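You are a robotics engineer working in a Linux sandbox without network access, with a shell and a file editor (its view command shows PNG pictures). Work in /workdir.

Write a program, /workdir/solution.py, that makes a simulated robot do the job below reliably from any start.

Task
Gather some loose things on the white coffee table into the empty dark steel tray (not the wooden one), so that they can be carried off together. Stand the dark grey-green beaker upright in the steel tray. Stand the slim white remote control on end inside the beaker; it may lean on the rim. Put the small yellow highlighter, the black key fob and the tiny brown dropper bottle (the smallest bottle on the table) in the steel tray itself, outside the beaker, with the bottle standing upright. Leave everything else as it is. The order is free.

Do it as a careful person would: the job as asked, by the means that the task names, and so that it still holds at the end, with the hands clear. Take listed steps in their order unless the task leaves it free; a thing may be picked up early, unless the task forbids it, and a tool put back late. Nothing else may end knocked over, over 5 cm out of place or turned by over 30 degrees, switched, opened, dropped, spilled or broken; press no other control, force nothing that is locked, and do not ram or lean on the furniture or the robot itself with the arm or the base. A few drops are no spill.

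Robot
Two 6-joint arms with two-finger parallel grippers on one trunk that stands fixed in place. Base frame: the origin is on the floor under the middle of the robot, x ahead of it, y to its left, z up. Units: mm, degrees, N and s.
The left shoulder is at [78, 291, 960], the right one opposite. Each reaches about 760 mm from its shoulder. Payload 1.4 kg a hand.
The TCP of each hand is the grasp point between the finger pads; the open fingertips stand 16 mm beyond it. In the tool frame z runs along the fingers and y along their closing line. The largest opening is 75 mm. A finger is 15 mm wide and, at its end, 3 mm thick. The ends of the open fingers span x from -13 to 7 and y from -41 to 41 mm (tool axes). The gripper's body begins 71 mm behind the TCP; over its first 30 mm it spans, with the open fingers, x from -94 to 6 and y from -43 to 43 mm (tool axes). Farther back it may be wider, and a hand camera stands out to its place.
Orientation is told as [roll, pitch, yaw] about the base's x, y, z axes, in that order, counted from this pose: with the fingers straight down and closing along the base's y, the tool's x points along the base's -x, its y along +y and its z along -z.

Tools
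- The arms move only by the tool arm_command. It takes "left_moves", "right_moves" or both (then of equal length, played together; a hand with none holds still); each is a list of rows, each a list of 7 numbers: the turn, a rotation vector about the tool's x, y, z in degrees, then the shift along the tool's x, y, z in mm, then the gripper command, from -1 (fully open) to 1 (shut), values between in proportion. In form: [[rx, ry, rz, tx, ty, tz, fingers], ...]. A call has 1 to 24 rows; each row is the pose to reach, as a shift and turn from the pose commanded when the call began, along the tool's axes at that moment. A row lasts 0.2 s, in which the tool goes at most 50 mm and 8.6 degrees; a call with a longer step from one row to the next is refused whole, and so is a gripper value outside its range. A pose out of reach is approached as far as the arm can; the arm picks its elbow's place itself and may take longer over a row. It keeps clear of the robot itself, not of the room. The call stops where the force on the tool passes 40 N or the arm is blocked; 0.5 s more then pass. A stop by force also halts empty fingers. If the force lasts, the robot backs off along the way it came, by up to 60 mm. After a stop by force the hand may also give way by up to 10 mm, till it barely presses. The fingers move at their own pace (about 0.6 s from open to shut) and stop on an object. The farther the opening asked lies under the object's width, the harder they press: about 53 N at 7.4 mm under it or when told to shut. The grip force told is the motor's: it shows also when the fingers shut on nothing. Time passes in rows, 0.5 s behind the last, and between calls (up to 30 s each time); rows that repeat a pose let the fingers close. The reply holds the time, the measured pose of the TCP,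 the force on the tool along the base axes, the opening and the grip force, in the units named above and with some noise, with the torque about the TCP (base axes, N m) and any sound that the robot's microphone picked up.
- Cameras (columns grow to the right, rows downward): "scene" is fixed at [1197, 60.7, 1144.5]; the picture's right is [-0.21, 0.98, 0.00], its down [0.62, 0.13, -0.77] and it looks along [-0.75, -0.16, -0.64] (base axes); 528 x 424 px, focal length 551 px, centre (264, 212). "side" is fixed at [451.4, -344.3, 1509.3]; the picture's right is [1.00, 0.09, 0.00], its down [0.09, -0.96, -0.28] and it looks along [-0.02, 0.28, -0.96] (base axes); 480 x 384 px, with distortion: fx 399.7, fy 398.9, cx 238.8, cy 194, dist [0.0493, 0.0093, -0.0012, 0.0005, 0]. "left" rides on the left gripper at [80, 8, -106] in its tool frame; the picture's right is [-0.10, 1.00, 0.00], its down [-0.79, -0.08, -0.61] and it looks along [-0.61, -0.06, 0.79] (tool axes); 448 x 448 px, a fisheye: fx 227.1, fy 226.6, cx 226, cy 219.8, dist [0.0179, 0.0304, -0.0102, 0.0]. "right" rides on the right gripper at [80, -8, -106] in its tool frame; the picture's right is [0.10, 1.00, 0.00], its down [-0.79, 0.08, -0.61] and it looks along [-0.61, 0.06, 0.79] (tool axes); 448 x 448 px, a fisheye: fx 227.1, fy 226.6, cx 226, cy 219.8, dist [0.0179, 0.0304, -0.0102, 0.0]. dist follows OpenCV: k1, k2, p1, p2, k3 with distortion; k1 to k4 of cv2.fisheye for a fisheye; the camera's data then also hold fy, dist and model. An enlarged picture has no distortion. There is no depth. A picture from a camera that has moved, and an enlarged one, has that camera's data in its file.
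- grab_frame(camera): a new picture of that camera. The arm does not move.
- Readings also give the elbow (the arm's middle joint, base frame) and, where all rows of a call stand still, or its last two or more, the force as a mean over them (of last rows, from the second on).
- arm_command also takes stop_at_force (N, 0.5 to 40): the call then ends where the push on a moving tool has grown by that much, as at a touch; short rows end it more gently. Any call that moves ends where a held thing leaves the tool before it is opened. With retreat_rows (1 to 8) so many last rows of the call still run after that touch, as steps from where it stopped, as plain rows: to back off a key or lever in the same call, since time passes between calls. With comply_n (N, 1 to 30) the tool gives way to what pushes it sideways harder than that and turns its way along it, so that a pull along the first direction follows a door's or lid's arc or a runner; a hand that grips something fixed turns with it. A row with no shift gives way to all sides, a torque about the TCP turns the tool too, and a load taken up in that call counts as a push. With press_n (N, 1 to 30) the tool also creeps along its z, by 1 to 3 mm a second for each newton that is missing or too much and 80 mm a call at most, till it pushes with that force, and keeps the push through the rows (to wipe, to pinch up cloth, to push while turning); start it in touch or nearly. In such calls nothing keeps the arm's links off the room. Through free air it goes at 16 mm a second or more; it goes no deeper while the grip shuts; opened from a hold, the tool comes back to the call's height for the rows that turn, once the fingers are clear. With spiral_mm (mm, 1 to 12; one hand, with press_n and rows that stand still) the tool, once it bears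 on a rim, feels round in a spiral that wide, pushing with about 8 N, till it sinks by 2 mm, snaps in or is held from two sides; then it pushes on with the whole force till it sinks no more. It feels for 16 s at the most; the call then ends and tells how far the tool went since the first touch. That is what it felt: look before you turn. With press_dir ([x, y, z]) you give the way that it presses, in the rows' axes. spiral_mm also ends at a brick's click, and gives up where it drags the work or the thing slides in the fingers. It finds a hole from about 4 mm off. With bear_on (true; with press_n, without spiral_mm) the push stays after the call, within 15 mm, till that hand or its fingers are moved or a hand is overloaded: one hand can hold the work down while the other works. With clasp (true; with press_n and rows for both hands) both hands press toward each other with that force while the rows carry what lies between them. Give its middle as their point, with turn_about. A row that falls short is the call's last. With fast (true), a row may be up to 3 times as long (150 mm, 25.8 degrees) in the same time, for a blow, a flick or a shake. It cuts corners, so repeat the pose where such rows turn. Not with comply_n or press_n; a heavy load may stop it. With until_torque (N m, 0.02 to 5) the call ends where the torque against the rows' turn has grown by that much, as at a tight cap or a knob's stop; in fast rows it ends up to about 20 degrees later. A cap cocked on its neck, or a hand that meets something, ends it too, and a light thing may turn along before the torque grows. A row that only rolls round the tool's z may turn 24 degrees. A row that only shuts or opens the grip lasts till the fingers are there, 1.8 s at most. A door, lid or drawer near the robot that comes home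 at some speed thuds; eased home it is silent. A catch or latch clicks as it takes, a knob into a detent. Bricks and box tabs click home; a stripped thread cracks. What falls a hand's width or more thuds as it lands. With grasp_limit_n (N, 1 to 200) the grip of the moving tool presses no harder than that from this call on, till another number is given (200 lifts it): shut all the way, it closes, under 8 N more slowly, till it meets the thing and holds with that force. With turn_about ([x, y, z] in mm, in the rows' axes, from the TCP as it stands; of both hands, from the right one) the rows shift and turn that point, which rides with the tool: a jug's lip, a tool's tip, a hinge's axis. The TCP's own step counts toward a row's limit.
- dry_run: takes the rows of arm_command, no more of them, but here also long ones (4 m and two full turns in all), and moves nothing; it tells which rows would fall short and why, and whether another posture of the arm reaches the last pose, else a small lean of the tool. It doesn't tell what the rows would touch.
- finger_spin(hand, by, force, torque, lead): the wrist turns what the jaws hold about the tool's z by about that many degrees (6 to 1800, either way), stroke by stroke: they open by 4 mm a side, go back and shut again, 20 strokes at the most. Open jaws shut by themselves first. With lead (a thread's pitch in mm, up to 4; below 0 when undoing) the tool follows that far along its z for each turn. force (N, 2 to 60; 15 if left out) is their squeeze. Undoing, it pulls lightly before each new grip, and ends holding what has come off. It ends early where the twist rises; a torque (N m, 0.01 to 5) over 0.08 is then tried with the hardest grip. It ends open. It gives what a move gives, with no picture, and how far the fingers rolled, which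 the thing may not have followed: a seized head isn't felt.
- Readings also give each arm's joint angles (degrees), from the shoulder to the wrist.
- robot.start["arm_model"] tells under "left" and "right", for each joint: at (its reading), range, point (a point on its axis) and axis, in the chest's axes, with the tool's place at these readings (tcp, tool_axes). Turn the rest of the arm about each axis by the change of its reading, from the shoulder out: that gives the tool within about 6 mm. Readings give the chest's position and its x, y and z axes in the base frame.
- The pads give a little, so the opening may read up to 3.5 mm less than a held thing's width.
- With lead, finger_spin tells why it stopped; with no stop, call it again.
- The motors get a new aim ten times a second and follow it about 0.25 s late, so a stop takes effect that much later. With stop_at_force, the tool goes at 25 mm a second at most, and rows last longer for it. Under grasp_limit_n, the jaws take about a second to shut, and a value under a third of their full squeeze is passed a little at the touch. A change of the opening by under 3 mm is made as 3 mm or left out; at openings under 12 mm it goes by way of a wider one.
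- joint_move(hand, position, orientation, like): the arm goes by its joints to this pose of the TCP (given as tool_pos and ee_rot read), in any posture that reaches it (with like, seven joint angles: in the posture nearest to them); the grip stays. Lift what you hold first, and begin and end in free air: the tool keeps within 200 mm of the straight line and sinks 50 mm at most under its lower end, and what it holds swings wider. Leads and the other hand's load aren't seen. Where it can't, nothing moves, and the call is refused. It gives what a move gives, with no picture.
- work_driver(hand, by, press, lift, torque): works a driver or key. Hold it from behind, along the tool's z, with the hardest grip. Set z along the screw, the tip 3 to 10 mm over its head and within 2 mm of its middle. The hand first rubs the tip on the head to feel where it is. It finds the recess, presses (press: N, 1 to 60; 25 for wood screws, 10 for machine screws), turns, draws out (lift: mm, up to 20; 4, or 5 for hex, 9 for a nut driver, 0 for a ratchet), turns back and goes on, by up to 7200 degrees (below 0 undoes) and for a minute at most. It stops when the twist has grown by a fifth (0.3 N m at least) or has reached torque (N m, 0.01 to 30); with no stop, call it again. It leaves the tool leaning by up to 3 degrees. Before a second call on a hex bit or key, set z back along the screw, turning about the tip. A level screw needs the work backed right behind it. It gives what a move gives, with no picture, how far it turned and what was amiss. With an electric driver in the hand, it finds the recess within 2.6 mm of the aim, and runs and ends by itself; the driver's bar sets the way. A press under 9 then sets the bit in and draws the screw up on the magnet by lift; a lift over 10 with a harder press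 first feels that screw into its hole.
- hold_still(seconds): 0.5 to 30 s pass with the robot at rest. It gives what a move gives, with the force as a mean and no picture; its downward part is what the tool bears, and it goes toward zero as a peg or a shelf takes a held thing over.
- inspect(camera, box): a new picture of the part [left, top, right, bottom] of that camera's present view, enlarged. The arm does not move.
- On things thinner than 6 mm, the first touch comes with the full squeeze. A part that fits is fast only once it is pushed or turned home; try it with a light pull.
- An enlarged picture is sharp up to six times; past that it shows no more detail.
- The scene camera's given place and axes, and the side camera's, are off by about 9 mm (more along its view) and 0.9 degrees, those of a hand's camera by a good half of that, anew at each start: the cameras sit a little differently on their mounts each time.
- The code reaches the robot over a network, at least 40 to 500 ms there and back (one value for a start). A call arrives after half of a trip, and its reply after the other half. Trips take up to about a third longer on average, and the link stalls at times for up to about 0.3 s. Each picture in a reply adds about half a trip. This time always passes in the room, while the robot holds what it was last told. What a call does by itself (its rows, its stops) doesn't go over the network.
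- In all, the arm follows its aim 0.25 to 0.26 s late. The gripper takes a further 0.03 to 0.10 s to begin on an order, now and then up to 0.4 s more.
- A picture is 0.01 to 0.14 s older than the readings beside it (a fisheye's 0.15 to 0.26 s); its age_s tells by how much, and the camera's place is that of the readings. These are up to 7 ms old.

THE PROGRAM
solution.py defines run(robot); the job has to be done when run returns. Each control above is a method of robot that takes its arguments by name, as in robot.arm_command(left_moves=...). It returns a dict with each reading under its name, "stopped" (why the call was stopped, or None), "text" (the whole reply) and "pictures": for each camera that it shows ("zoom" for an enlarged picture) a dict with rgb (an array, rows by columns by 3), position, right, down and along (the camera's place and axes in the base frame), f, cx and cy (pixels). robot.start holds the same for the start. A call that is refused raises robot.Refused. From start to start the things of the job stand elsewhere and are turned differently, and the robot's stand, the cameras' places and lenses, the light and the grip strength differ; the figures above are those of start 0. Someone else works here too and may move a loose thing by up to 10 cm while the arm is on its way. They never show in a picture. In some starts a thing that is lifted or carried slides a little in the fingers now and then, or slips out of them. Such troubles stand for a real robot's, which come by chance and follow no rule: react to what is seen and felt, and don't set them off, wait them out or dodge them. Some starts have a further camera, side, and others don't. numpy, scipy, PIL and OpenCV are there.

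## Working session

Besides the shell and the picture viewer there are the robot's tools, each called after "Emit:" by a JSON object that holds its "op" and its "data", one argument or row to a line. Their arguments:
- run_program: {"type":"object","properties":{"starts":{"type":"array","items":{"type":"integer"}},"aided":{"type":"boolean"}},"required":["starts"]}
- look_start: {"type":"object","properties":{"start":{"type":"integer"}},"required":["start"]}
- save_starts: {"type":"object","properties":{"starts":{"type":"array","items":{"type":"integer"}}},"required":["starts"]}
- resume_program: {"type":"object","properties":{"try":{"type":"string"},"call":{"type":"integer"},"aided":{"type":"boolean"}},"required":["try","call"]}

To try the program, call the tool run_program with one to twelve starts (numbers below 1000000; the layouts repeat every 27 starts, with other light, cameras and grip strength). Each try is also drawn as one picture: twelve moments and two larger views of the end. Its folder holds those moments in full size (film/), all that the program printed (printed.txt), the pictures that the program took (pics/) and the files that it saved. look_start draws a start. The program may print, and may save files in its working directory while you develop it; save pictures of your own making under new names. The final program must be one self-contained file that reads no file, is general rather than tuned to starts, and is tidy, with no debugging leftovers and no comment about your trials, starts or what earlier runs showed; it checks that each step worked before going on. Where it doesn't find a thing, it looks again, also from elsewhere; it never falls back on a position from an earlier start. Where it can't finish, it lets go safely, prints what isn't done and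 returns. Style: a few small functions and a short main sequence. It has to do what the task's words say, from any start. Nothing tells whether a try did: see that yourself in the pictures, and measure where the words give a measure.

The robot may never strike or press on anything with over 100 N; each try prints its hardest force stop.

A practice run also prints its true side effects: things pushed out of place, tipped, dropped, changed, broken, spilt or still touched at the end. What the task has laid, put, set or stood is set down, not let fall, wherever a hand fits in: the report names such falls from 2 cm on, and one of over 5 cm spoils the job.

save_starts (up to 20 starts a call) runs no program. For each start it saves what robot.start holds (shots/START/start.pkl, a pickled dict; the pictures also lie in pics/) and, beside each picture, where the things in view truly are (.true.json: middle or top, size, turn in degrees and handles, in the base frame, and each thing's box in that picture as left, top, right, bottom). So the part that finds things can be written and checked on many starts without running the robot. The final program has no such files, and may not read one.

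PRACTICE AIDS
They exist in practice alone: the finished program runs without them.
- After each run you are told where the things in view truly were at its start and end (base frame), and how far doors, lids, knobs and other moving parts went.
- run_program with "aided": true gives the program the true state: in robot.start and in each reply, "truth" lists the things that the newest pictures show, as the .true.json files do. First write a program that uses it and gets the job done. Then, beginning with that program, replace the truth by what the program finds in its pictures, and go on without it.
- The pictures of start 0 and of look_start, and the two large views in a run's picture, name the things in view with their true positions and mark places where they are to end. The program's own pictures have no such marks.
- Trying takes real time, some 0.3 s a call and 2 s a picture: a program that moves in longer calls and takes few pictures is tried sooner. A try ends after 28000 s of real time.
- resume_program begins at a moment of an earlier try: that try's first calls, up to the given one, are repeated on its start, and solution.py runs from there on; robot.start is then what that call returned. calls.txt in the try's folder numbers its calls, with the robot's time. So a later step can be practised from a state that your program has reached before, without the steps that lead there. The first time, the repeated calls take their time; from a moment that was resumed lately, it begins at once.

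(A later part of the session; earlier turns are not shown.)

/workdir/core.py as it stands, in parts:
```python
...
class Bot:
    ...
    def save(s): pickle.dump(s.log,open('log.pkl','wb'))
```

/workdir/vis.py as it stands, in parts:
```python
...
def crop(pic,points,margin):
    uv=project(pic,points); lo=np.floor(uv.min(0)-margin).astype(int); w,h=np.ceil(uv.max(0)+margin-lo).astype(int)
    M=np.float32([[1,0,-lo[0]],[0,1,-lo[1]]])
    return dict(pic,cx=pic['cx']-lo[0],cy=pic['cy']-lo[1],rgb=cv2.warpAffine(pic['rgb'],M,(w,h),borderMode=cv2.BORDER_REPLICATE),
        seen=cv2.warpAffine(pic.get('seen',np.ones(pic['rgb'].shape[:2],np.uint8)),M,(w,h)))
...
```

View /workdir/v/a.jpg

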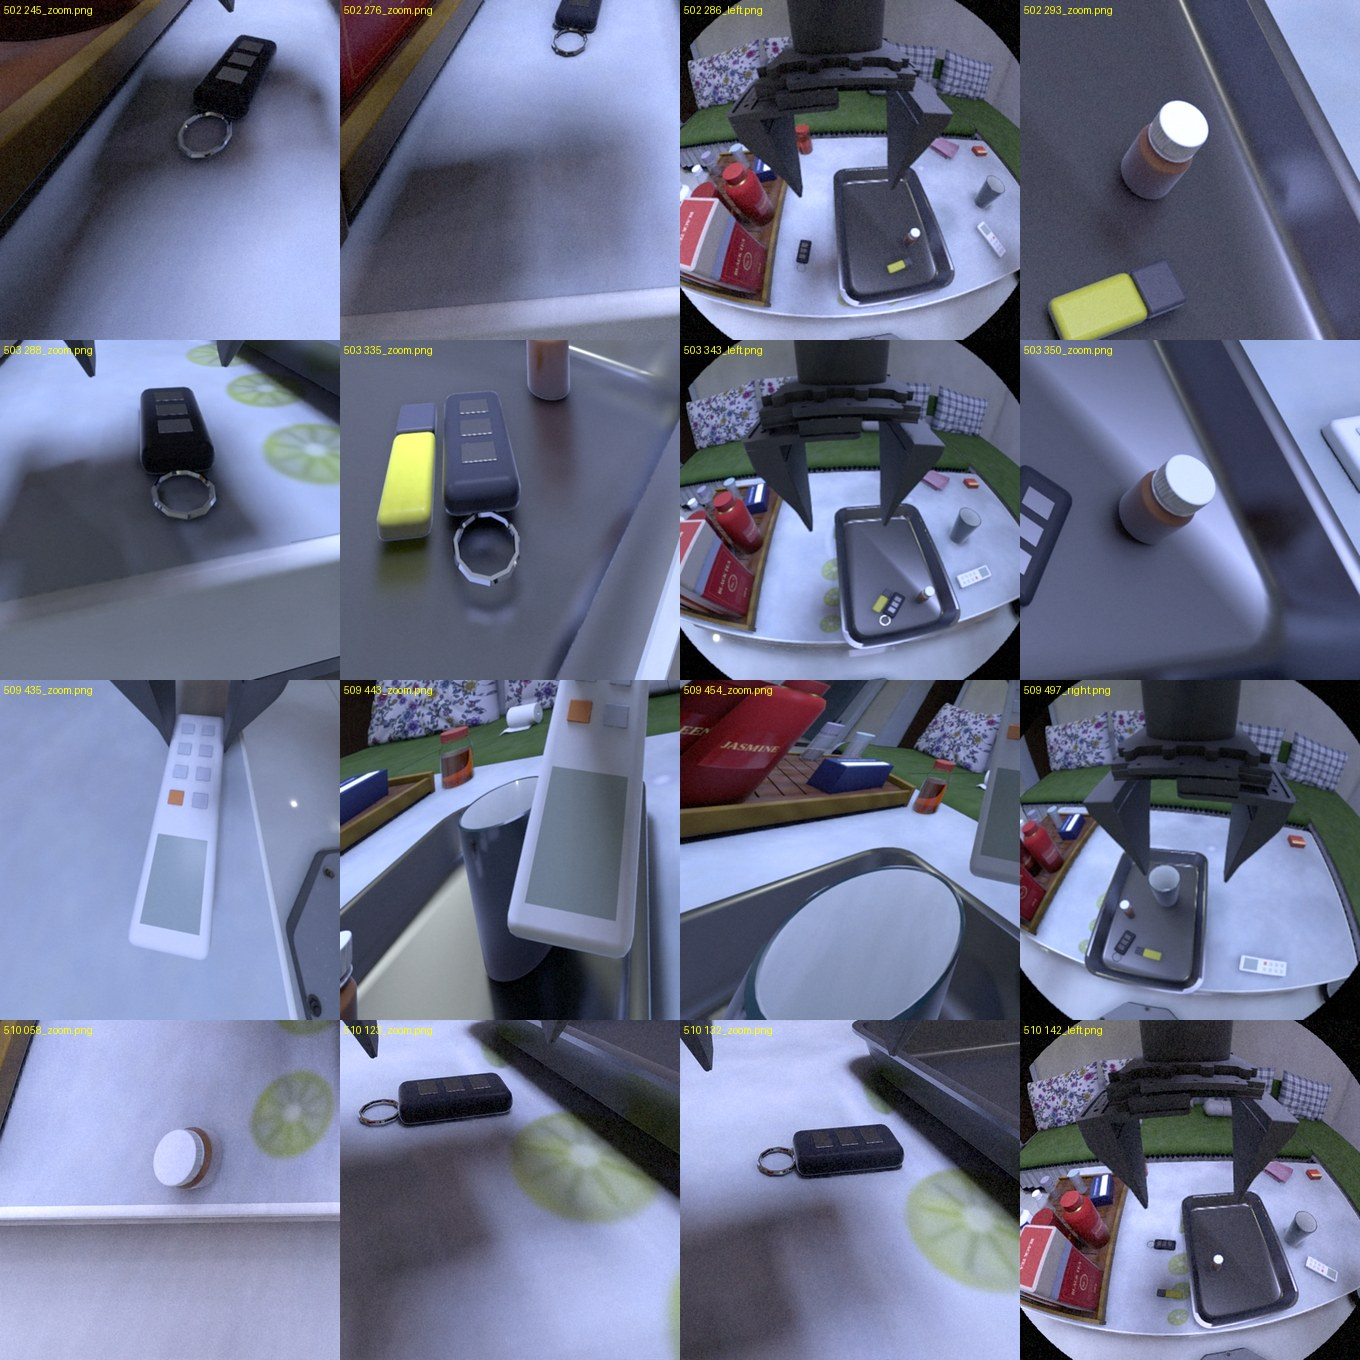

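Emit:
{"op": "run_program", "data": {
  "starts": [512,513,514,515,516,517,518,519,520,521,522,523]
}}

```text
start 512: the program ran to its end; ended at 704 s after 450 calls; force stops 0; side effects: none; picture: runs/058_start512/film.png
truly, at the start (base frame, mm): dark green beaker middle [629.0, -247.0, 479.0], turned 43.0 degrees; steel tray top [490.0, -40.0, 427.0], turned -90.0 degrees; remote control middle [424.0, -347.0, 433.0], turned 79.0 degrees; tea cup top [629.0, -247.0, 430.0], turned 43.0 degrees; small highlighter middle [540.0, 218.0, 431.0], turned 52.0 degrees; key fob middle [444.0, 140.0, 432.0], turned -177.0 degrees; dropper bottle middle [330.0, 190.0, 459.0], turned -90.0 degrees; lid middle [330.0, 190.0, 488.0], turned -90.0 degrees; tall red tea tin lid middle [417.0, 385.0, 667.0], turned -92.0 degrees; tall red tea tin middle [417.0, 385.0, 569.0], turned -92.0 degrees; round red tea caddy lid middle [586.0, 374.0, 634.0], turned -90.0 degrees; round red tea caddy middle [586.0, 374.0, 548.0], turned -90.0 degrees; orange tea tin lid middle [414.0, 479.0, 630.0], turned -92.0 degrees; slim red tea caddy lid middle [539.0, 461.0, 614.0], turned -90.0 degrees; steel tray middle [490.0, -40.0, 449.0], turned -90.0 degrees; orange tea tin middle [414.0, 479.0, 548.0], turned -92.0 degrees
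truly, at the end (base frame, mm): dark green beaker middle [559.0, -73.0, 483.0], turned 49.0 degrees; steel tray top [490.0, -40.0, 427.0], turned -90.0 degrees; remote control middle [561.0, -76.0, 501.0], turned 124.0 degrees; tea cup top [559.0, -73.0, 434.0], turned 49.0 degrees; small highlighter middle [389.0, -89.0, 435.0], turned -19.0 degrees; key fob middle [395.0, 18.0, 436.0], turned 61.0 degrees; dropper bottle middle [483.0, 27.0, 463.0], turned -87.0 degrees; tall red tea tin lid middle [417.0, 385.0, 667.0], turned -92.0 degrees; orange tea tin lid middle [414.0, 479.0, 630.0], turned -92.0 degrees; tall red tea tin middle [417.0, 385.0, 569.0], turned -92.0 degrees; round red tea caddy lid middle [586.0, 374.0, 634.0], turned -90.0 degrees; slim red tea caddy lid middle [539.0, 461.0, 614.0], turned -90.0 degrees; orange tea tin middle [414.0, 479.0, 548.0], turned -92.0 degrees; lid middle [483.0, 27.0, 492.0], turned -87.0 degrees; round red tea caddy middle [586.0, 374.0, 548.0], turned -90.0 degrees; steel tray middle [490.0, -40.0, 449.0], turned -90.0 degrees
the highlighter is not where it was
Everything is in the tray.

start 513: the program ran to its end; ended at 567 s after 466 calls; force stops 0; side effects: none; picture: runs/058_start513/film.png
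truly, at the start (base frame, mm): dark green beaker middle [598.0, -347.0, 479.0], turned -148.0 degrees; steel tray top [590.0, -90.0, 427.0], turned -90.0 degrees; remote control middle [457.0, -352.0, 433.0], turned -118.0 degrees; tea cup top [598.0, -347.0, 430.0], turned -148.0 degrees; small highlighter middle [440.0, 208.0, 431.0], turned -33.0 degrees; key fob middle [632.0, 144.0, 432.0], turned 42.0 degrees; dropper bottle middle [430.0, 140.0, 459.0], turned -90.0 degrees; lid middle [430.0, 140.0, 488.0], turned -90.0 degrees; tall red tea tin lid middle [517.0, 335.0, 667.0], turned -92.0 degrees; tall red tea tin middle [517.0, 335.0, 569.0], turned -92.0 degrees; orange tea tin lid middle [514.0, 429.0, 630.0], turned -92.0 degrees; round red tea caddy lid middle [686.0, 324.0, 634.0], turned -90.0 degrees; steel tray middle [590.0, -90.0, 449.0], turned -90.0 degrees; orange tea tin middle [514.0, 429.0, 548.0], turned -92.0 degrees; slim red tea caddy lid middle [639.0, 411.0, 614.0], turned -90.0 degrees; round red tea caddy middle [686.0, 324.0, 548.0], turned -90.0 degrees
truly, at the end (base frame, mm): dark green beaker middle [629.0, -112.0, 483.0], turned -162.0 degrees; steel tray top [590.0, -90.0, 427.0], turned -90.0 degrees; remote control middle [634.0, -112.0, 501.0], turned -4.0 degrees; tea cup top [629.0, -112.0, 434.0], turned -162.0 degrees; small highlighter middle [481.0, -49.0, 435.0], turned -60.0 degrees; key fob middle [535.0, -48.0, 436.0], turned -58.0 degrees; dropper bottle middle [493.0, -146.0, 463.0], turned -50.0 degrees; tall red tea tin lid middle [517.0, 335.0, 667.0], turned -92.0 degrees; orange tea tin lid middle [514.0, 429.0, 630.0], turned -92.0 degrees; lid middle [493.0, -146.0, 492.0], turned -50.0 degrees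; tall red tea tin middle [517.0, 335.0, 569.0], turned -92.0 degrees; round red tea caddy lid middle [686.0, 324.0, 634.0], turned -90.0 degrees; slim red tea caddy lid middle [639.0, 411.0, 614.0], turned -90.0 degrees; orange tea tin middle [514.0, 429.0, 548.0], turned -92.0 degrees; steel tray middle [590.0, -90.0, 449.0], turned -90.0 degrees; round red tea caddy middle [686.0, 324.0, 548.0], turned -90.0 degrees
truly, parts that move: coffee table drawer slides from 0 (shut) to 320 (open) mm: 0 at the start, 0 to 0 on the way, 0 at the end
Everything is in the tray.

start 514: the program ran to its end; ended at 567 s after 449 calls; force stops 0; side effects: none; picture: runs/058_start514/film.png
truly, at the start (base frame, mm): dark green beaker middle [557.0, -343.0, 479.0], turned 148.0 degrees; steel tray top [537.0, -86.0, 427.0], turned 93.0 degrees; remote control middle [365.0, -309.0, 433.0], turned 140.0 degrees; tea cup top [557.0, -343.0, 430.0], turned 148.0 degrees; small highlighter middle [566.0, 172.0, 431.0], turned -50.0 degrees; key fob middle [579.0, 258.0, 432.0], turned 11.0 degrees; dropper bottle middle [330.0, 190.0, 459.0], turned -90.0 degrees; lid middle [330.0, 190.0, 488.0], turned -90.0 degrees; tall red tea tin lid middle [417.0, 385.0, 667.0], turned -92.0 degrees; tall red tea tin middle [417.0, 385.0, 569.0], turned -92.0 degrees; steel tray middle [537.0, -86.0, 449.0], turned 93.0 degrees; round red tea caddy lid middle [586.0, 374.0, 634.0], turned -90.0 degrees; round red tea caddy middle [586.0, 374.0, 548.0], turned -90.0 degrees; orange tea tin lid middle [414.0, 479.0, 630.0], turned -92.0 degrees; slim red tea caddy lid middle [539.0, 461.0, 614.0], turned -90.0 degrees; orange tea tin middle [414.0, 479.0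, 548.0], turned -92.0 degrees
truly, at the end (base frame, mm): dark green beaker middle [591.0, -112.0, 483.0], turned 136.0 degrees; steel tray top [537.0, -86.0, 427.0], turned 93.0 degrees; remote control middle [589.0, -107.0, 501.0], turned -58.0 degrees; tea cup top [591.0, -112.0, 434.0], turned 136.0 degrees; small highlighter middle [428.0, -23.0, 435.0], turned -36.0 degrees; key fob middle [447.0, -81.0, 436.0], turned -18.0 degrees; dropper bottle middle [484.0, -20.0, 463.0], turned -144.0 degrees; tall red tea tin lid middle [417.0, 385.0, 667.0], turned -92.0 degrees; orange tea tin lid middle [414.0, 479.0, 630.0], turned -92.0 degrees; round red tea caddy lid middle [586.0, 374.0, 634.0], turned -90.0 degrees; tall red tea tin middle [417.0, 385.0, 569.0], turned -92.0 degrees; lid middle [484.0, -20.0, 492.0], turned -144.0 degrees; slim red tea caddy lid middle [539.0, 461.0, 614.0], turned -90.0 degrees; steel tray middle [537.0, -86.0, 449.0], turned 93.0 degrees; orange tea tin middle [414.0, 479.0, 548.0], turned -92.0 degrees; round red tea caddy middle [586.0, 374.0, 548.0], turned -90.0 degrees
there is no place for the remote as it is held
Everything is in the tray.

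start 515: the program ran to its end; ended at 597 s after 397 calls; force stops 0; side effects: none; picture: runs/058_start515/film.png
truly, at the start (base frame, mm): dark green beaker middle [533.0, -295.0, 479.0], turned -57.0 degrees; steel tray top [540.0, 10.0, 427.0], turned -90.0 degrees; remote control middle [382.0, -277.0, 433.0], turned -121.0 degrees; tea cup top [533.0, -295.0, 430.0], turned -57.0 degrees; small highlighter middle [470.0, 229.0, 431.0], turned 76.0 degrees; key fob middle [648.0, 282.0, 432.0], turned 61.0 degrees; dropper bottle middle [380.0, 240.0, 459.0], turned -90.0 degrees; lid middle [380.0, 240.0, 488.0], turned -90.0 degrees; tall red tea tin lid middle [467.0, 435.0, 667.0], turned -92.0 degrees; tall red tea tin middle [467.0, 435.0, 569.0], turned -92.0 degrees; round red tea caddy lid middle [636.0, 424.0, 634.0], turned -90.0 degrees; steel tray middle [540.0, 10.0, 449.0], turned -90.0 degrees; orange tea tin lid middle [464.0, 529.0, 630.0], turned -92.0 degrees; round red tea caddy middle [636.0, 424.0, 548.0], turned -90.0 degrees; slim red tea caddy lid middle [589.0, 512.0, 614.0], turned -90.0 degrees; orange tea tin middle [464.0, 529.0, 548.0], turned -92.0 degrees
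truly, at the end (base frame, mm): dark green beaker middle [622.0, -38.0, 483.0], turned -15.0 degrees; steel tray top [540.0, 10.0, 427.0], turned -90.0 degrees; remote control middle [624.0, -33.0, 501.0], turned 59.0 degrees; tea cup top [622.0, -38.0, 434.0], turned -15.0 degrees; small highlighter middle [418.0, 6.0, 435.0], turned -80.0 degrees; key fob middle [510.0, -10.0, 436.0], turned -21.0 degrees; dropper bottle middle [519.0, 79.0, 463.0], turned -107.0 degrees; tall red tea tin lid middle [467.0, 435.0, 667.0], turned -92.0 degrees; orange tea tin lid middle [464.0, 529.0, 630.0], turned -92.0 degrees; tall red tea tin middle [467.0, 435.0, 569.0], turned -92.0 degrees; round red tea caddy lid middle [636.0, 424.0, 634.0], turned -90.0 degrees; slim red tea caddy lid middle [589.0, 512.0, 614.0], turned -90.0 degrees; orange tea tin middle [464.0, 529.0, 548.0], turned -92.0 degrees; lid middle [519.0, 79.0, 492.0], turned -107.0 degrees; round red tea caddy middle [636.0, 424.0, 548.0], turned -90.0 degrees; slim red tea caddy middle [589.0, 512.0, 537.0], turned -90.0 degrees
Everything is in the tray.

start 516: the program ran to its end; ended at 437 s after 410 calls; force stops 0; side effects: none; picture: runs/058_start516/film.png
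truly, at the start (base frame, mm): dark green beaker middle [548.0, -248.0, 479.0], turned 153.0 degrees; steel tray top [490.0, 10.0, 427.0], turned -90.0 degrees; remote control middle [327.0, -274.0, 433.0], turned 75.0 degrees; tea cup top [548.0, -248.0, 430.0], turned 153.0 degrees; small highlighter middle [473.0, 293.0, 431.0], turned 143.0 degrees; key fob middle [640.0, 251.0, 432.0], turned 40.0 degrees; dropper bottle middle [330.0, 240.0, 459.0], turned -90.0 degrees; lid middle [330.0, 240.0, 488.0], turned -90.0 degrees; steel tray middle [490.0, 10.0, 449.0], turned -90.0 degrees; tall red tea tin lid middle [417.0, 435.0, 667.0], turned -92.0 degrees; tall red tea tin middle [417.0, 435.0, 569.0], turned -92.0 degrees; round red tea caddy lid middle [586.0, 424.0, 634.0], turned -90.0 degrees; round red tea caddy middle [586.0, 424.0, 548.0], turned -90.0 degrees; orange tea tin lid middle [414.0, 529.0, 630.0], turned -92.0 degrees; slim red tea caddy lid middle [539.0, 512.0, 614.0], turned -90.0 degrees; orange tea tin middle [414.0, 529.0, 548.0], turned -92.0 degrees
truly, at the end (base frame, mm): dark green beaker middle [536.0, -36.0, 483.0], turned 97.0 degrees; steel tray top [490.0, 10.0, 427.0], turned -90.0 degrees; remote control middle [541.0, -33.0, 501.0], turned -162.0 degrees; tea cup top [536.0, -36.0, 434.0], turned 97.0 degrees; small highlighter middle [372.0, -9.0, 435.0], turned 100.0 degrees; key fob middle [415.0, 58.0, 436.0], turned -39.0 degrees; dropper bottle middle [500.0, 70.0, 463.0], turned -90.0 degrees; tall red tea tin lid middle [417.0, 435.0, 667.0], turned -92.0 degrees; orange tea tin lid middle [414.0, 529.0, 630.0], turned -92.0 degrees; tall red tea tin middle [417.0, 435.0, 569.0], turned -92.0 degrees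; round red tea caddy lid middle [586.0, 424.0, 634.0], turned -90.0 degrees; slim red tea caddy lid middle [539.0, 512.0, 614.0], turned -90.0 degrees; orange tea tin middle [414.0, 529.0, 548.0], turned -92.0 degrees; round red tea caddy middle [586.0, 424.0, 548.0], turned -90.0 degrees; slim red tea caddy middle [539.0, 512.0, 537.0], turned -90.0 degrees; lid middle [500.0, 70.0, 492.0], turned -90.0 degrees
Everything is in the tray.

start 517: the program ran to its end; ended at 592 s after 500 calls; force stops 0; side effects: none; picture: runs/058_start517/film.png
truly, at the start (base frame, mm): dark green beaker middle [527.0, -297.0, 479.0], turned 24.0 degrees; steel tray top [492.0, 35.0, 427.0], turned -82.0 degrees; remote control middle [368.0, -192.0, 433.0], turned 175.0 degrees; tea cup top [527.0, -297.0, 430.0], turned 24.0 degrees; small highlighter middle [474.0, 290.0, 431.0], turned -127.0 degrees; key fob middle [605.0, 269.0, 432.0], turned 176.0 degrees; dropper bottle middle [330.0, 240.0, 459.0], turned -90.0 degrees; tall red tea tin lid middle [417.0, 435.0, 667.0], turned -92.0 degrees; lid middle [330.0, 240.0, 488.0], turned -90.0 degrees; tall red tea tin middle [417.0, 435.0, 569.0], turned -92.0 degrees; round red tea caddy lid middle [586.0, 424.0, 634.0], turned -90.0 degrees; orange tea tin lid middle [414.0, 529.0, 630.0], turned -92.0 degrees; round red tea caddy middle [586.0, 424.0, 548.0], turned -90.0 degrees; slim red tea caddy lid middle [539.0, 511.0, 614.0], turned -90.0 degrees; steel tray middle [492.0, 35.0, 449.0], turned -82.0 degrees; orange tea tin middle [414.0, 529.0, 548.0], turned -92.0 degrees
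truly, at the end (base frame, mm): dark green beaker middle [522.0, -2.0, 483.0], turned 95.0 degrees; steel tray top [492.0, 35.0, 427.0], turned -82.0 degrees; remote control middle [524.0, 1.0, 501.0], turned -156.0 degrees; tea cup top [522.0, -2.0, 434.0], turned 95.0 degrees; small highlighter middle [377.0, -5.0, 435.0], turned 90.0 degrees; key fob middle [396.0, 74.0, 436.0], turned 168.0 degrees; dropper bottle middle [497.0, 98.0, 463.0], turned -94.0 degrees; tall red tea tin lid middle [417.0, 435.0, 667.0], turned -92.0 degrees; orange tea tin lid middle [414.0, 529.0, 630.0], turned -92.0 degrees; tall red tea tin middle [417.0, 435.0, 569.0], turned -92.0 degrees; round red tea caddy lid middle [586.0, 424.0, 634.0], turned -90.0 degrees; slim red tea caddy lid middle [539.0, 511.0, 614.0], turned -90.0 degrees; orange tea tin middle [414.0, 529.0, 548.0], turned -92.0 degrees; round red tea caddy middle [586.0, 424.0, 548.0], turned -90.0 degrees; slim red tea caddy middle [539.0, 511.0, 537.0], turned -90.0 degrees; lid middle [497.0, 98.0, 492.0], turned -94.0 degrees
the right arm was stopped: stopped in row 1 (right hand): the held thing left the tool; the commanded pose is now the measured one
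the right arm was stopped: stopped in row 4 (right hand): the held thing left the tool; the commanded pose is now the measured one
Everything is in the tray.

start 518: the program ran to its end; ended at 498 s after 435 calls; force stops 0; side effects: none; picture: runs/058_start518/film.png
truly, at the start (base frame, mm): dark green beaker middle [582.0, -278.0, 479.0], turned 111.0 degrees; steel tray top [490.0, 10.0, 427.0], turned -90.0 degrees; remote control middle [331.0, -319.0, 433.0], turned 57.0 degrees; tea cup top [582.0, -278.0, 430.0], turned 111.0 degrees; small highlighter middle [536.0, 188.0, 431.0], turned 140.0 degrees; key fob middle [582.0, 291.0, 432.0], turned -136.0 degrees; dropper bottle middle [330.0, 240.0, 459.0], turned -90.0 degrees; tall red tea tin lid middle [417.0, 435.0, 667.0], turned -92.0 degrees; lid middle [330.0, 240.0, 488.0], turned -90.0 degrees; tall red tea tin middle [417.0, 435.0, 569.0], turned -92.0 degrees; round red tea caddy lid middle [586.0, 424.0, 634.0], turned -90.0 degrees; orange tea tin lid middle [414.0, 529.0, 630.0], turned -92.0 degrees; round red tea caddy middle [586.0, 424.0, 548.0], turned -90.0 degrees; steel tray middle [490.0, 10.0, 449.0], turned -90.0 degrees; slim red tea caddy lid middle [539.0, 512.0, 614.0], turned -90.0 degrees; orange tea tin middle [414.0, 529.0, 548.0], turned -92.0 degrees
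truly, at the end (base frame, mm): dark green beaker middle [532.0, -22.0, 483.0], turned 177.0 degrees; steel tray top [489.0, 10.0, 427.0], turned -90.0 degrees; remote control middle [534.0, -23.0, 501.0], turned 159.0 degrees; tea cup top [532.0, -22.0, 434.0], turned 177.0 degrees; small highlighter middle [362.0, -15.0, 435.0], turned 87.0 degrees; key fob middle [396.0, 62.0, 436.0], turned 178.0 degrees; dropper bottle middle [486.0, 72.0, 463.0], turned -109.0 degrees; tall red tea tin lid middle [417.0, 435.0, 667.0], turned -92.0 degrees; orange tea tin lid middle [414.0, 529.0, 630.0], turned -92.0 degrees; tall red tea tin middle [417.0, 435.0, 569.0], turned -92.0 degrees; round red tea caddy lid middle [586.0, 424.0, 634.0], turned -90.0 degrees; slim red tea caddy lid middle [539.0, 512.0, 614.0], turned -90.0 degrees; orange tea tin middle [414.0, 529.0, 548.0], turned -92.0 degrees; round red tea caddy middle [586.0, 424.0, 548.0], turned -90.0 degrees; lid middle [486.0, 72.0, 492.0], turned -109.0 degrees; slim red tea caddy middle [539.0, 512.0, 537.0], turned -90.0 degrees
the right arm was stopped: stopped in row 4 (right hand): the held thing left the tool; the commanded pose is now the measured one
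Everything is in the tray.

start 519: the program ran to its end; ended at 530 s after 411 calls; force stops 0; side effects: none; picture: runs/058_start519/film.png
truly, at the start (base frame, mm): dark green beaker middle [616.0, -190.0, 479.0], turned 162.0 degrees; steel tray top [471.0, 73.0, 427.0], turned 94.0 degrees; remote control middle [340.0, -255.0, 433.0], turned -64.0 degrees; tea cup top [616.0, -190.0, 430.0], turned 162.0 degrees; small highlighter middle [492.0, 283.0, 431.0], turned -13.0 degrees; key fob middle [642.0, 326.0, 432.0], turned -2.0 degrees; dropper bottle middle [330.0, 340.0, 459.0], turned -90.0 degrees; lid middle [330.0, 340.0, 488.0], turned -90.0 degrees; tall red tea tin lid middle [417.0, 535.0, 667.0], turned -92.0 degrees; steel tray middle [471.0, 73.0, 449.0], turned 94.0 degrees; tall red tea tin middle [417.0, 535.0, 569.0], turned -92.0 degrees; round red tea caddy lid middle [586.0, 524.0, 634.0], turned -90.0 degrees; round red tea caddy middle [586.0, 524.0, 548.0], turned -90.0 degrees; orange tea tin lid middle [414.0, 629.0, 630.0], turned -92.0 degrees; orange tea tin middle [414.0, 629.0, 548.0], turned -92.0 degrees; slim red tea caddy lid middle [539.0, 612.0, 614.0], turned -90.0 degrees
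truly, at the end (base frame, mm): dark green beaker middle [509.0, 34.0, 483.0], turned 176.0 degrees; steel tray top [471.0, 73.0, 427.0], turned 94.0 degrees; remote control middle [513.0, 37.0, 501.0], turned 22.0 degrees; tea cup top [509.0, 34.0, 434.0], turned 176.0 degrees; small highlighter middle [342.0, 59.0, 435.0], turned -95.0 degrees; key fob middle [418.0, 42.0, 436.0], turned -75.0 degrees; dropper bottle middle [461.0, 136.0, 463.0], turned -66.0 degrees; tall red tea tin lid middle [417.0, 535.0, 667.0], turned -92.0 degrees; orange tea tin lid middle [414.0, 629.0, 630.0], turned -92.0 degrees; round red tea caddy lid middle [586.0, 524.0, 634.0], turned -90.0 degrees; tall red tea tin middle [417.0, 535.0, 569.0], turned -92.0 degrees; slim red tea caddy lid middle [539.0, 612.0, 614.0], turned -90.0 degrees; orange tea tin middle [414.0, 629.0, 548.0], turned -92.0 degrees; round red tea caddy middle [586.0, 524.0, 548.0], turned -90.0 degrees; lid middle [461.0, 136.0, 492.0], turned -66.0 degrees; slim red tea caddy middle [539.0, 612.0, 537.0], turned -90.0 degrees
Everything is in the tray.

start 520: the program ran to its end; ended at 440 s after 401 calls; force stops 0; side effects: none; picture: runs/058_start520/film.png
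truly, at the start (base frame, mm): dark green beaker middle [601.0, -285.0, 479.0], turned 26.0 degrees; steel tray top [532.0, -54.0, 427.0], turned -93.0 degrees; remote control middle [451.0, -315.0, 433.0], turned -113.0 degrees; tea cup top [601.0, -285.0, 430.0], turned 26.0 degrees; small highlighter middle [502.0, 166.0, 431.0], turned 64.0 degrees; key fob middle [621.0, 179.0, 432.0], turned -119.0 degrees; dropper bottle middle [380.0, 190.0, 459.0], turned -90.0 degrees; lid middle [380.0, 190.0, 488.0], turned -90.0 degrees; tall red tea tin lid middle [467.0, 385.0, 667.0], turned -92.0 degrees; tall red tea tin middle [467.0, 385.0, 569.0], turned -92.0 degrees; steel tray middle [532.0, -54.0, 449.0], turned -93.0 degrees; round red tea caddy lid middle [636.0, 374.0, 634.0], turned -90.0 degrees; orange tea tin lid middle [464.0, 479.0, 630.0], turned -92.0 degrees; round red tea caddy middle [636.0, 374.0, 548.0], turned -90.0 degrees; orange tea tin middle [464.0, 479.0, 548.0], turned -92.0 degrees; slim red tea caddy lid middle [589.0, 462.0, 614.0], turned -90.0 degrees
truly, at the end (base frame, mm): dark green beaker middle [580.0, -91.0, 483.0], turned 74.0 degrees; steel tray top [532.0, -54.0, 427.0], turned -93.0 degrees; remote control middle [584.0, -90.0, 501.0], turned 4.0 degrees; tea cup top [580.0, -91.0, 434.0], turned 74.0 degrees; small highlighter middle [419.0, -51.0, 435.0], turned -61.0 degrees; key fob middle [426.0, 5.0, 436.0], turned 139.0 degrees; dropper bottle middle [511.0, 10.0, 463.0], turned -116.0 degrees; tall red tea tin lid middle [467.0, 385.0, 667.0], turned -92.0 degrees; orange tea tin lid middle [464.0, 479.0, 630.0], turned -92.0 degrees; tall red tea tin middle [467.0, 385.0, 569.0], turned -92.0 degrees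; round red tea caddy lid middle [636.0, 374.0, 634.0], turned -90.0 degrees; slim red tea caddy lid middle [589.0, 462.0, 614.0], turned -90.0 degrees; orange tea tin middle [464.0, 479.0, 548.0], turned -92.0 degrees; lid middle [511.0, 10.0, 492.0], turned -116.0 degrees; round red tea caddy middle [636.0, 374.0, 548.0], turned -90.0 degrees; steel tray middle [532.0, -54.0, 449.0], turned -93.0 degrees
Everything is in the tray.

start 521: the program ran to its end; ended at 558 s after 474 calls; force stops 0; side effects: none; picture: runs/058_start521/film.png
truly, at the start (base frame, mm): dark green beaker middle [531.0, -340.0, 479.0], turned -107.0 degrees; steel tray top [596.0, -60.0, 427.0], turned -89.0 degrees; remote control middle [394.0, -374.0, 433.0], turned 23.0 degrees; tea cup top [531.0, -340.0, 430.0], turned -107.0 degrees; small highlighter middle [541.0, 236.0, 431.0], turned 41.0 degrees; key fob middle [456.0, 135.0, 432.0], turned 180.0 degrees; dropper bottle middle [380.0, 190.0, 459.0], turned -90.0 degrees; lid middle [380.0, 190.0, 488.0], turned -90.0 degrees; tall red tea tin lid middle [467.0, 385.0, 667.0], turned -92.0 degrees; tall red tea tin middle [467.0, 385.0, 569.0], turned -92.0 degrees; round red tea caddy lid middle [636.0, 374.0, 634.0], turned -90.0 degrees; steel tray middle [596.0, -60.0, 449.0], turned -89.0 degrees; orange tea tin lid middle [464.0, 479.0, 630.0], turned -92.0 degrees; round red tea caddy middle [636.0, 374.0, 548.0], turned -90.0 degrees; slim red tea caddy lid middle [589.0, 461.0, 614.0], turned -90.0 degrees; orange tea tin middle [464.0, 479.0, 548.0], turned -92.0 degrees
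truly, at the end (base frame, mm): dark green beaker middle [602.0, -103.0, 483.0], turned -121.0 degrees; steel tray top [596.0, -60.0, 427.0], turned -89.0 degrees; remote control middle [606.0, -98.0, 501.0], turned 42.0 degrees; tea cup top [602.0, -103.0, 434.0], turned -121.0 degrees; small highlighter middle [477.0, -70.0, 435.0], turned -18.0 degrees; key fob middle [508.0, -23.0, 436.0], turned 142.0 degrees; dropper bottle middle [490.0, -119.0, 463.0], turned -132.0 degrees; tall red tea tin lid middle [467.0, 385.0, 667.0], turned -92.0 degrees; orange tea tin lid middle [464.0, 479.0, 630.0], turned -92.0 degrees; lid middle [490.0, -119.0, 492.0], turned -132.0 degrees; tall red tea tin middle [467.0, 385.0, 569.0], turned -92.0 degrees; round red tea caddy lid middle [636.0, 374.0, 634.0], turned -90.0 degrees; slim red tea caddy lid middle [589.0, 461.0, 614.0], turned -90.0 degrees; orange tea tin middle [464.0, 479.0, 548.0], turned -92.0 degrees; steel tray middle [596.0, -60.0, 449.0], turned -89.0 degrees; round red tea caddy middle [636.0, 374.0, 548.0], turned -90.0 degrees
Everything is in the tray.

start 522: the program ran to its end; ended at 630 s after 482 calls; force stops 0; side effects: none; picture: runs/058_start522/film.png
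truly, at the start (base frame, mm): dark green beaker middle [507.0, -287.0, 479.0], turned 89.0 degrees; steel tray top [490.0, -90.0, 427.0], turned -90.0 degrees; remote control middle [378.0, -354.0, 433.0], turned 65.0 degrees; tea cup top [507.0, -287.0, 430.0], turned 89.0 degrees; small highlighter middle [445.0, 104.0, 431.0], turned 33.0 degrees; key fob middle [648.0, 141.0, 432.0], turned 11.0 degrees; dropper bottle middle [330.0, 140.0, 459.0], turned -90.0 degrees; lid middle [330.0, 140.0, 488.0], turned -90.0 degrees; tall red tea tin lid middle [417.0, 335.0, 667.0], turned -92.0 degrees; tall red tea tin middle [417.0, 335.0, 569.0], turned -92.0 degrees; steel tray middle [490.0, -90.0, 449.0], turned -90.0 degrees; round red tea caddy lid middle [586.0, 324.0, 634.0], turned -90.0 degrees; round red tea caddy middle [586.0, 324.0, 548.0], turned -90.0 degrees; orange tea tin lid middle [414.0, 429.0, 630.0], turned -92.0 degrees; slim red tea caddy lid middle [539.0, 412.0, 614.0], turned -90.0 degrees; orange tea tin middle [414.0, 429.0, 548.0], turned -92.0 degrees
truly, at the end (base frame, mm): dark green beaker middle [559.0, -116.0, 483.0], turned 33.0 degrees; steel tray top [489.0, -90.0, 427.0], turned -90.0 degrees; remote control middle [563.0, -117.0, 501.0], turned 165.0 degrees; tea cup top [559.0, -116.0, 434.0], turned 33.0 degrees; small highlighter middle [365.0, -100.0, 435.0], turned -79.0 degrees; key fob middle [393.0, -41.0, 436.0], turned -22.0 degrees; dropper bottle middle [468.0, -27.0, 463.0], turned -130.0 degrees; tall red tea tin lid middle [417.0, 335.0, 667.0], turned -92.0 degrees; orange tea tin lid middle [414.0, 429.0, 630.0], turned -92.0 degrees; tall red tea tin middle [417.0, 335.0, 569.0], turned -92.0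 degrees; round red tea caddy lid middle [586.0, 324.0, 634.0], turned -90.0 degrees; slim red tea caddy lid middle [539.0, 412.0, 614.0], turned -90.0 degrees; orange tea tin middle [414.0, 429.0, 548.0], turned -92.0 degrees; round red tea caddy middle [586.0, 324.0, 548.0], turned -90.0 degrees; slim red tea caddy middle [539.0, 412.0, 537.0], turned -90.0 degrees; lid middle [468.0, -27.0, 492.0], turned -130.0 degrees
the highlighter is not where it was
Everything is in the tray.

start 523: the program ran to its end; ended at 559 s after 515 calls; force stops 0; side effects: none; picture: runs/058_start523/film.png
truly, at the start (base frame, mm): dark green beaker middle [543.0, -451.0, 479.0], turned 116.0 degrees; steel tray top [608.0, -119.0, 427.0], turned 92.0 degrees; remote control middle [429.0, -389.0, 433.0], turned 100.0 degrees; tea cup top [543.0, -451.0, 430.0], turned 116.0 degrees; small highlighter middle [463.0, 97.0, 431.0], turned -62.0 degrees; key fob middle [618.0, 161.0, 432.0], turned 169.0 degrees; dropper bottle middle [380.0, 140.0, 459.0], turned -90.0 degrees; lid middle [380.0, 140.0, 488.0], turned -90.0 degrees; tall red tea tin lid middle [467.0, 335.0, 667.0], turned -92.0 degrees; tall red tea tin middle [467.0, 335.0, 569.0], turned -92.0 degrees; steel tray middle [608.0, -119.0, 449.0], turned 92.0 degrees; orange tea tin lid middle [464.0, 429.0, 630.0], turned -92.0 degrees; round red tea caddy lid middle [636.0, 324.0, 634.0], turned -90.0 degrees; orange tea tin middle [464.0, 429.0, 548.0], turned -92.0 degrees; round red tea caddy middle [636.0, 324.0, 548.0], turned -90.0 degrees; slim red tea caddy lid middle [589.0, 411.0, 614.0], turned -90.0 degrees
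truly, at the end (base frame, mm): dark green beaker middle [617.0, -103.0, 483.0], turned -176.0 degrees; steel tray top [608.0, -119.0, 427.0], turned 92.0 degrees; remote control middle [620.0, -101.0, 501.0], turned 36.0 degrees; tea cup top [617.0, -103.0, 434.0], turned -176.0 degrees; small highlighter middle [584.0, -173.0, 435.0], turned 1.0 degrees; key fob middle [498.0, -68.0, 436.0], turned 140.0 degrees; dropper bottle middle [498.0, -180.0, 463.0], turned -104.0 degrees; tall red tea tin lid middle [467.0, 335.0, 667.0], turned -92.0 degrees; orange tea tin lid middle [464.0, 429.0, 630.0], turned -92.0 degrees; lid middle [498.0, -180.0, 492.0], turned -104.0 degrees; tall red tea tin middle [467.0, 335.0, 569.0], turned -92.0 degrees; round red tea caddy lid middle [636.0, 324.0, 634.0], turned -90.0 degrees; slim red tea caddy lid middle [589.0, 411.0, 614.0], turned -90.0 degrees; orange tea tin middle [464.0, 429.0, 548.0], turned -92.0 degrees; steel tray middle [608.0, -119.0, 449.0], turned 92.0 degrees; round red tea caddy middle [636.0, 324.0, 548.0], turned -90.0 degrees
Everything is in the tray.
```

```bash
cd /workdir && python3 - <<'E'
from PIL import Image, ImageDraw
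import glob
W,H=340,300
m=Image.new('RGB',(4*W,3*H))
for k,n in enumerate(range(512,524)):
    f=sorted(glob.glob(f'runs/058_start{n}/film/*.png'))[-1]
    im=Image.open(f).convert('RGB')
    w,h=im.size
    im=im.crop((int(.25*w),int(.2*h),int(.89*w),int(.95*h))).resize((W,H),Image.LANCZOS)
    ImageDraw.Draw(im).text((4,4),str(n),fill=(255,255,0))
    m.paste(im,(k%4*W,k//4*H))
m.save('v/a.jpg',quality=90)
E
for n in 517 518; do echo $n; ls runs/058_start$n/pics | grep png | tr '\n' ' '; echo; done
```

```text
517
000_left.png 000_right.png 000_scene.png 000_side.png 001_scene.png 003_zoom.png 006_zoom.png 021_right.png 022_scene.png 024_zoom.png 027_zoom.png 029_zoom.png 032_zoom.png 034_zoom.png 037_zoom.png 039_zoom.png 041_zoom.png 044_zoom.png 046_zoom.png 058_left.png 059_scene.png 061_zoom.png 064_zoom.png 066_zoom.png 073_zoom.png 089_zoom.png 095_scene.png 097_zoom.png 120_zoom.png 130_zoom.png 162_scene.png 182_zoom.png 192_zoom.png 215_scene.png 235_zoom.png 247_zoom.png 263_zoom.png 274_right.png 275_scene.png 277_zoom.png 279_zoom.png 281_zoom.png 283_zoom.png 285_zoom.png 292_zoom.png 308_zoom.png 314_scene.png 316_zoom.png 339_zoom.png 346_zoom.png 367_zoom.png 373_scene.png 375_zoom.png 398_zoom.png 404_zoom.png 428_zoom.png 439_right.png 440_scene.png 442_zoom.png 444_zoom.png 446_zoom.png 448_zoom.png 450_zoom.png 456_zoom.png 475_zoom.png 480_zoom.png 482_zoom.png 489_zoom.png 491_zoom.png 524_right.png 525_scene.png 527_zoom.png 529_zoom.png 531_zoom.png 533_zoom.png 535_zoom.png 537_zoom.png 539_zoom.png 541_zoom.png 
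518
000_left.png 000_right.png 000_scene.png 000_side.png 001_scene.png 003_zoom.png 006_zoom.png 019_right.png 020_scene.png 022_zoom.png 025_zoom.png 027_zoom.png 030_zoom.png 032_zoom.png 035_zoom.png 037_zoom.png 040_zoom.png 042_zoom.png 044_zoom.png 057_left.png 058_scene.png 060_zoom.png 063_zoom.png 065_zoom.png 075_zoom.png 090_zoom.png 101_scene.png 103_zoom.png 125_zoom.png 134_zoom.png 164_scene.png 183_zoom.png 197_zoom.png 225_scene.png 247_zoom.png 259_zoom.png 276_zoom.png 284_scene.png 286_zoom.png 317_zoom.png 327_zoom.png 356_right.png 357_scene.png 359_zoom.png 361_zoom.png 363_zoom.png 365_zoom.png 367_zoom.png 376_zoom.png 395_zoom.png 403_zoom.png 405_zoom.png 412_zoom.png 414_zoom.png 463_right.png 464_scene.png 466_zoom.png 468_zoom.png 470_zoom.png 472_zoom.png 474_zoom.png 476_zoom.png 
```

View /workdir/v/a.jpg

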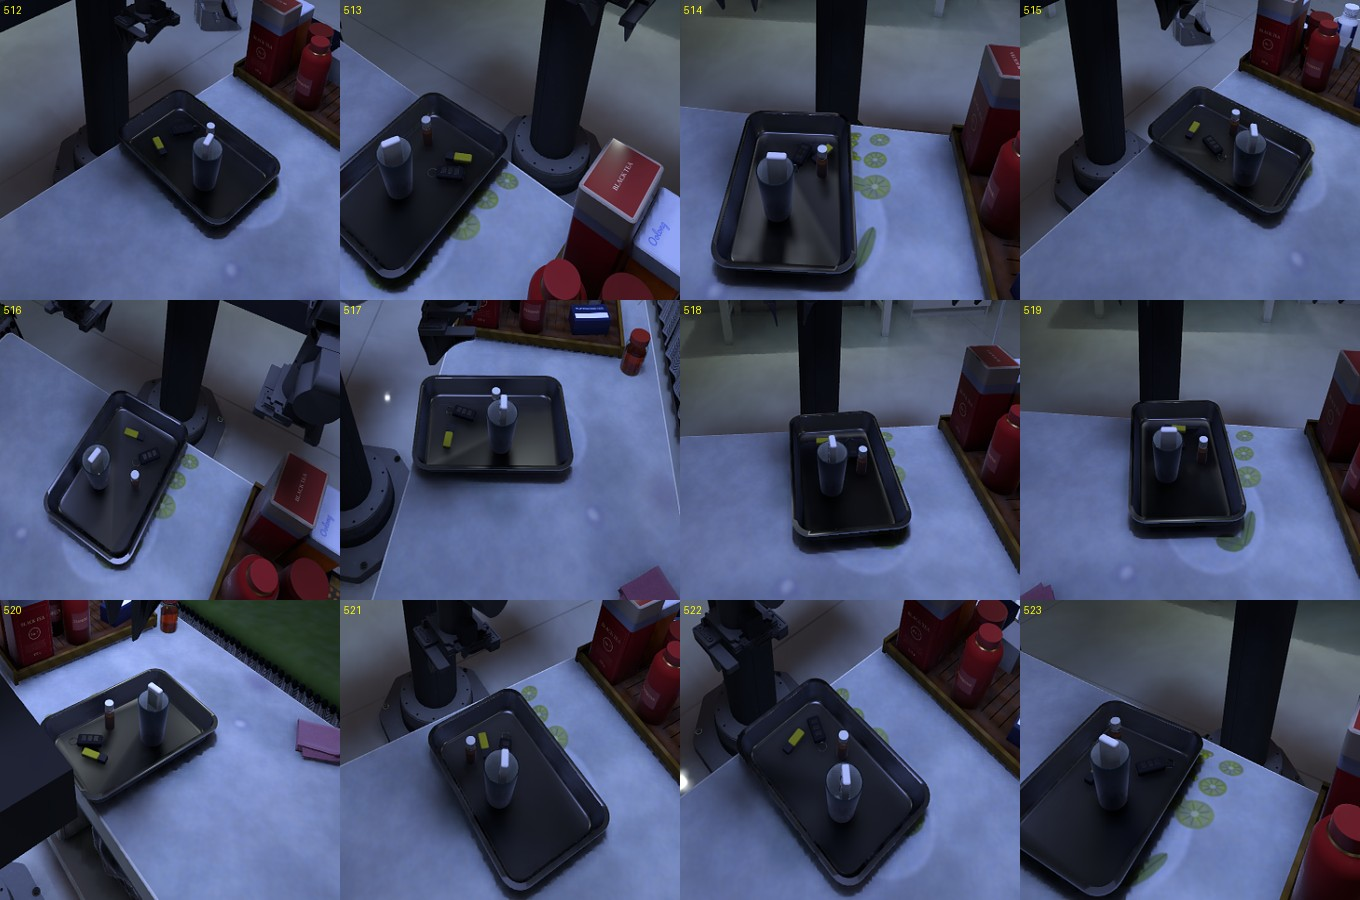

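Emit:
{"op": "run_program", "data": {
  "starts": [524,525,526]
}}

```text
start 524: the program ran to its end; ended at 560 s after 485 calls; force stops 0; side effects: none; picture: runs/059_start524/film.png
truly, at the start (base frame, mm): dark green beaker middle [667.0, -262.0, 479.0], turned -143.0 degrees; steel tray top [540.0, 10.0, 427.0], turned -90.0 degrees; remote control middle [422.0, -292.0, 433.0], turned -172.0 degrees; tea cup top [667.0, -262.0, 430.0], turned -143.0 degrees; small highlighter middle [439.0, 172.0, 431.0], turned 8.0 degrees; key fob middle [592.0, 233.0, 432.0], turned -149.0 degrees; dropper bottle middle [380.0, 240.0, 459.0], turned -90.0 degrees; lid middle [380.0, 240.0, 488.0], turned -90.0 degrees; tall red tea tin lid middle [467.0, 435.0, 667.0], turned -92.0 degrees; tall red tea tin middle [467.0, 435.0, 569.0], turned -92.0 degrees; round red tea caddy lid middle [636.0, 424.0, 634.0], turned -90.0 degrees; steel tray middle [540.0, 10.0, 449.0], turned -90.0 degrees; orange tea tin lid middle [464.0, 529.0, 630.0], turned -92.0 degrees; round red tea caddy middle [636.0, 424.0, 548.0], turned -90.0 degrees; slim red tea caddy lid middle [589.0, 512.0, 614.0], turned -90.0 degrees; orange tea tin middle [464.0, 529.0, 548.0], turned -92.0 degrees
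truly, at the end (base frame, mm): dark green beaker middle [597.0, -26.0, 483.0], turned -121.0 degrees; steel tray top [539.0, 10.0, 427.0], turned -90.0 degrees; remote control middle [600.0, -28.0, 501.0], turned -21.0 degrees; tea cup top [596.0, -26.0, 434.0], turned -121.0 degrees; small highlighter middle [416.0, 1.0, 435.0], turned -76.0 degrees; key fob middle [442.0, 60.0, 436.0], turned 142.0 degrees; dropper bottle middle [530.0, 74.0, 463.0], turned -89.0 degrees; tall red tea tin lid middle [467.0, 435.0, 667.0], turned -92.0 degrees; orange tea tin lid middle [464.0, 529.0, 630.0], turned -92.0 degrees; tall red tea tin middle [467.0, 435.0, 569.0], turned -92.0 degrees; round red tea caddy lid middle [636.0, 424.0, 634.0], turned -90.0 degrees; slim red tea caddy lid middle [589.0, 512.0, 614.0], turned -90.0 degrees; orange tea tin middle [464.0, 529.0, 548.0], turned -92.0 degrees; lid middle [530.0, 74.0, 492.0], turned -89.0 degrees; round red tea caddy middle [636.0, 424.0, 548.0], turned -90.0 degrees; slim red tea caddy middle [589.0, 512.0, 537.0], turned -90.0 degrees
Everything is in the tray.

start 525: the program ran to its end; ended at 715 s after 555 calls; force stops 0; side effects: highlighter was dropped, not set down; picture: runs/059_start525/film.png
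truly, at the start (base frame, mm): dark green beaker middle [552.0, -378.0, 479.0], turned -114.0 degrees; steel tray top [589.0, -57.0, 427.0], turned 85.0 degrees; remote control middle [476.0, -260.0, 433.0], turned -10.0 degrees; tea cup top [552.0, -378.0, 430.0], turned -114.0 degrees; small highlighter middle [519.0, 212.0, 431.0], turned -70.0 degrees; key fob middle [609.0, 154.0, 432.0], turned 170.0 degrees; dropper bottle middle [430.0, 190.0, 459.0], turned -90.0 degrees; lid middle [430.0, 190.0, 488.0], turned -90.0 degrees; tall red tea tin lid middle [517.0, 385.0, 667.0], turned -92.0 degrees; tall red tea tin middle [517.0, 385.0, 569.0], turned -92.0 degrees; steel tray middle [589.0, -57.0, 449.0], turned 85.0 degrees; orange tea tin lid middle [514.0, 479.0, 630.0], turned -92.0 degrees; round red tea caddy lid middle [686.0, 374.0, 634.0], turned -90.0 degrees; orange tea tin middle [514.0, 479.0, 548.0], turned -92.0 degrees; round red tea caddy middle [686.0, 374.0, 548.0], turned -90.0 degrees
truly, at the end (base frame, mm): dark green beaker middle [610.0, -96.0, 483.0], turned -64.0 degrees; steel tray top [589.0, -57.0, 427.0], turned 85.0 degrees; remote control middle [614.0, -94.0, 501.0], turned 8.0 degrees; tea cup top [610.0, -96.0, 434.0], turned -64.0 degrees; small highlighter middle [470.0, 286.0, 431.0], turned -37.0 degrees; key fob middle [496.0, 8.0, 436.0], turned 135.0 degrees; dropper bottle middle [484.0, -103.0, 463.0], turned -111.0 degrees; lid middle [484.0, -103.0, 492.0], turned -111.0 degrees; steel tray middle [589.0, -57.0, 449.0], turned 85.0 degrees; tall red tea tin lid middle [517.0, 385.0, 667.0], turned -92.0 degrees
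the left arm was stopped: stopped in row 1 (left hand): the held thing left the tool; the commanded pose is now the measured one
Not in place: highlighter

start 526: the program ran to its end; ended at 556 s after 414 calls; force stops 0; side effects: none; picture: runs/059_start526/film.png
truly, at the start (base frame, mm): dark green beaker middle [660.0, -266.0, 479.0], turned -57.0 degrees; steel tray top [540.0, -40.0, 427.0], turned -90.0 degrees; remote control middle [421.0, -314.0, 433.0], turned 56.0 degrees; tea cup top [660.0, -266.0, 430.0], turned -57.0 degrees; small highlighter middle [623.0, 184.0, 431.0], turned -64.0 degrees; key fob middle [475.0, 242.0, 432.0], turned 14.0 degrees; dropper bottle middle [380.0, 190.0, 459.0], turned -90.0 degrees; lid middle [380.0, 190.0, 488.0], turned -90.0 degrees; tall red tea tin lid middle [467.0, 385.0, 667.0], turned -92.0 degrees; tall red tea tin middle [467.0, 385.0, 569.0], turned -92.0 degrees; steel tray middle [540.0, -40.0, 449.0], turned -90.0 degrees; round red tea caddy lid middle [636.0, 374.0, 634.0], turned -90.0 degrees; orange tea tin lid middle [464.0, 479.0, 630.0], turned -92.0 degrees; round red tea caddy middle [636.0, 374.0, 548.0], turned -90.0 degrees; slim red tea caddy lid middle [589.0, 461.0, 614.0], turned -90.0 degrees; orange tea tin middle [464.0, 479.0, 548.0], turned -92.0 degrees
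truly, at the end (base frame, mm): dark green beaker middle [613.0, -64.0, 483.0], turned -55.0 degrees; steel tray top [540.0, -40.0, 427.0], turned -90.0 degrees; remote control middle [613.0, -65.0, 501.0], turned 121.0 degrees; tea cup top [613.0, -64.0, 434.0], turned -55.0 degrees; small highlighter middle [416.0, -92.0, 435.0], turned -39.0 degrees; key fob middle [426.0, -22.0, 436.0], turned -84.0 degrees; dropper bottle middle [512.0, 25.0, 463.0], turned -111.0 degrees; tall red tea tin lid middle [467.0, 385.0, 667.0], turned -92.0 degrees; orange tea tin lid middle [464.0, 479.0, 630.0], turned -92.0 degrees; tall red tea tin middle [467.0, 385.0, 569.0], turned -92.0 degrees; round red tea caddy lid middle [636.0, 374.0, 634.0], turned -90.0 degrees; slim red tea caddy lid middle [589.0, 461.0, 614.0], turned -90.0 degrees; orange tea tin middle [464.0, 479.0, 548.0], turned -92.0 degrees; lid middle [512.0, 25.0, 492.0], turned -111.0 degrees; round red tea caddy middle [636.0, 374.0, 548.0], turned -90.0 degrees; steel tray middle [540.0, -40.0, 449.0], turned -90.0 degrees
Everything is in the tray.
```

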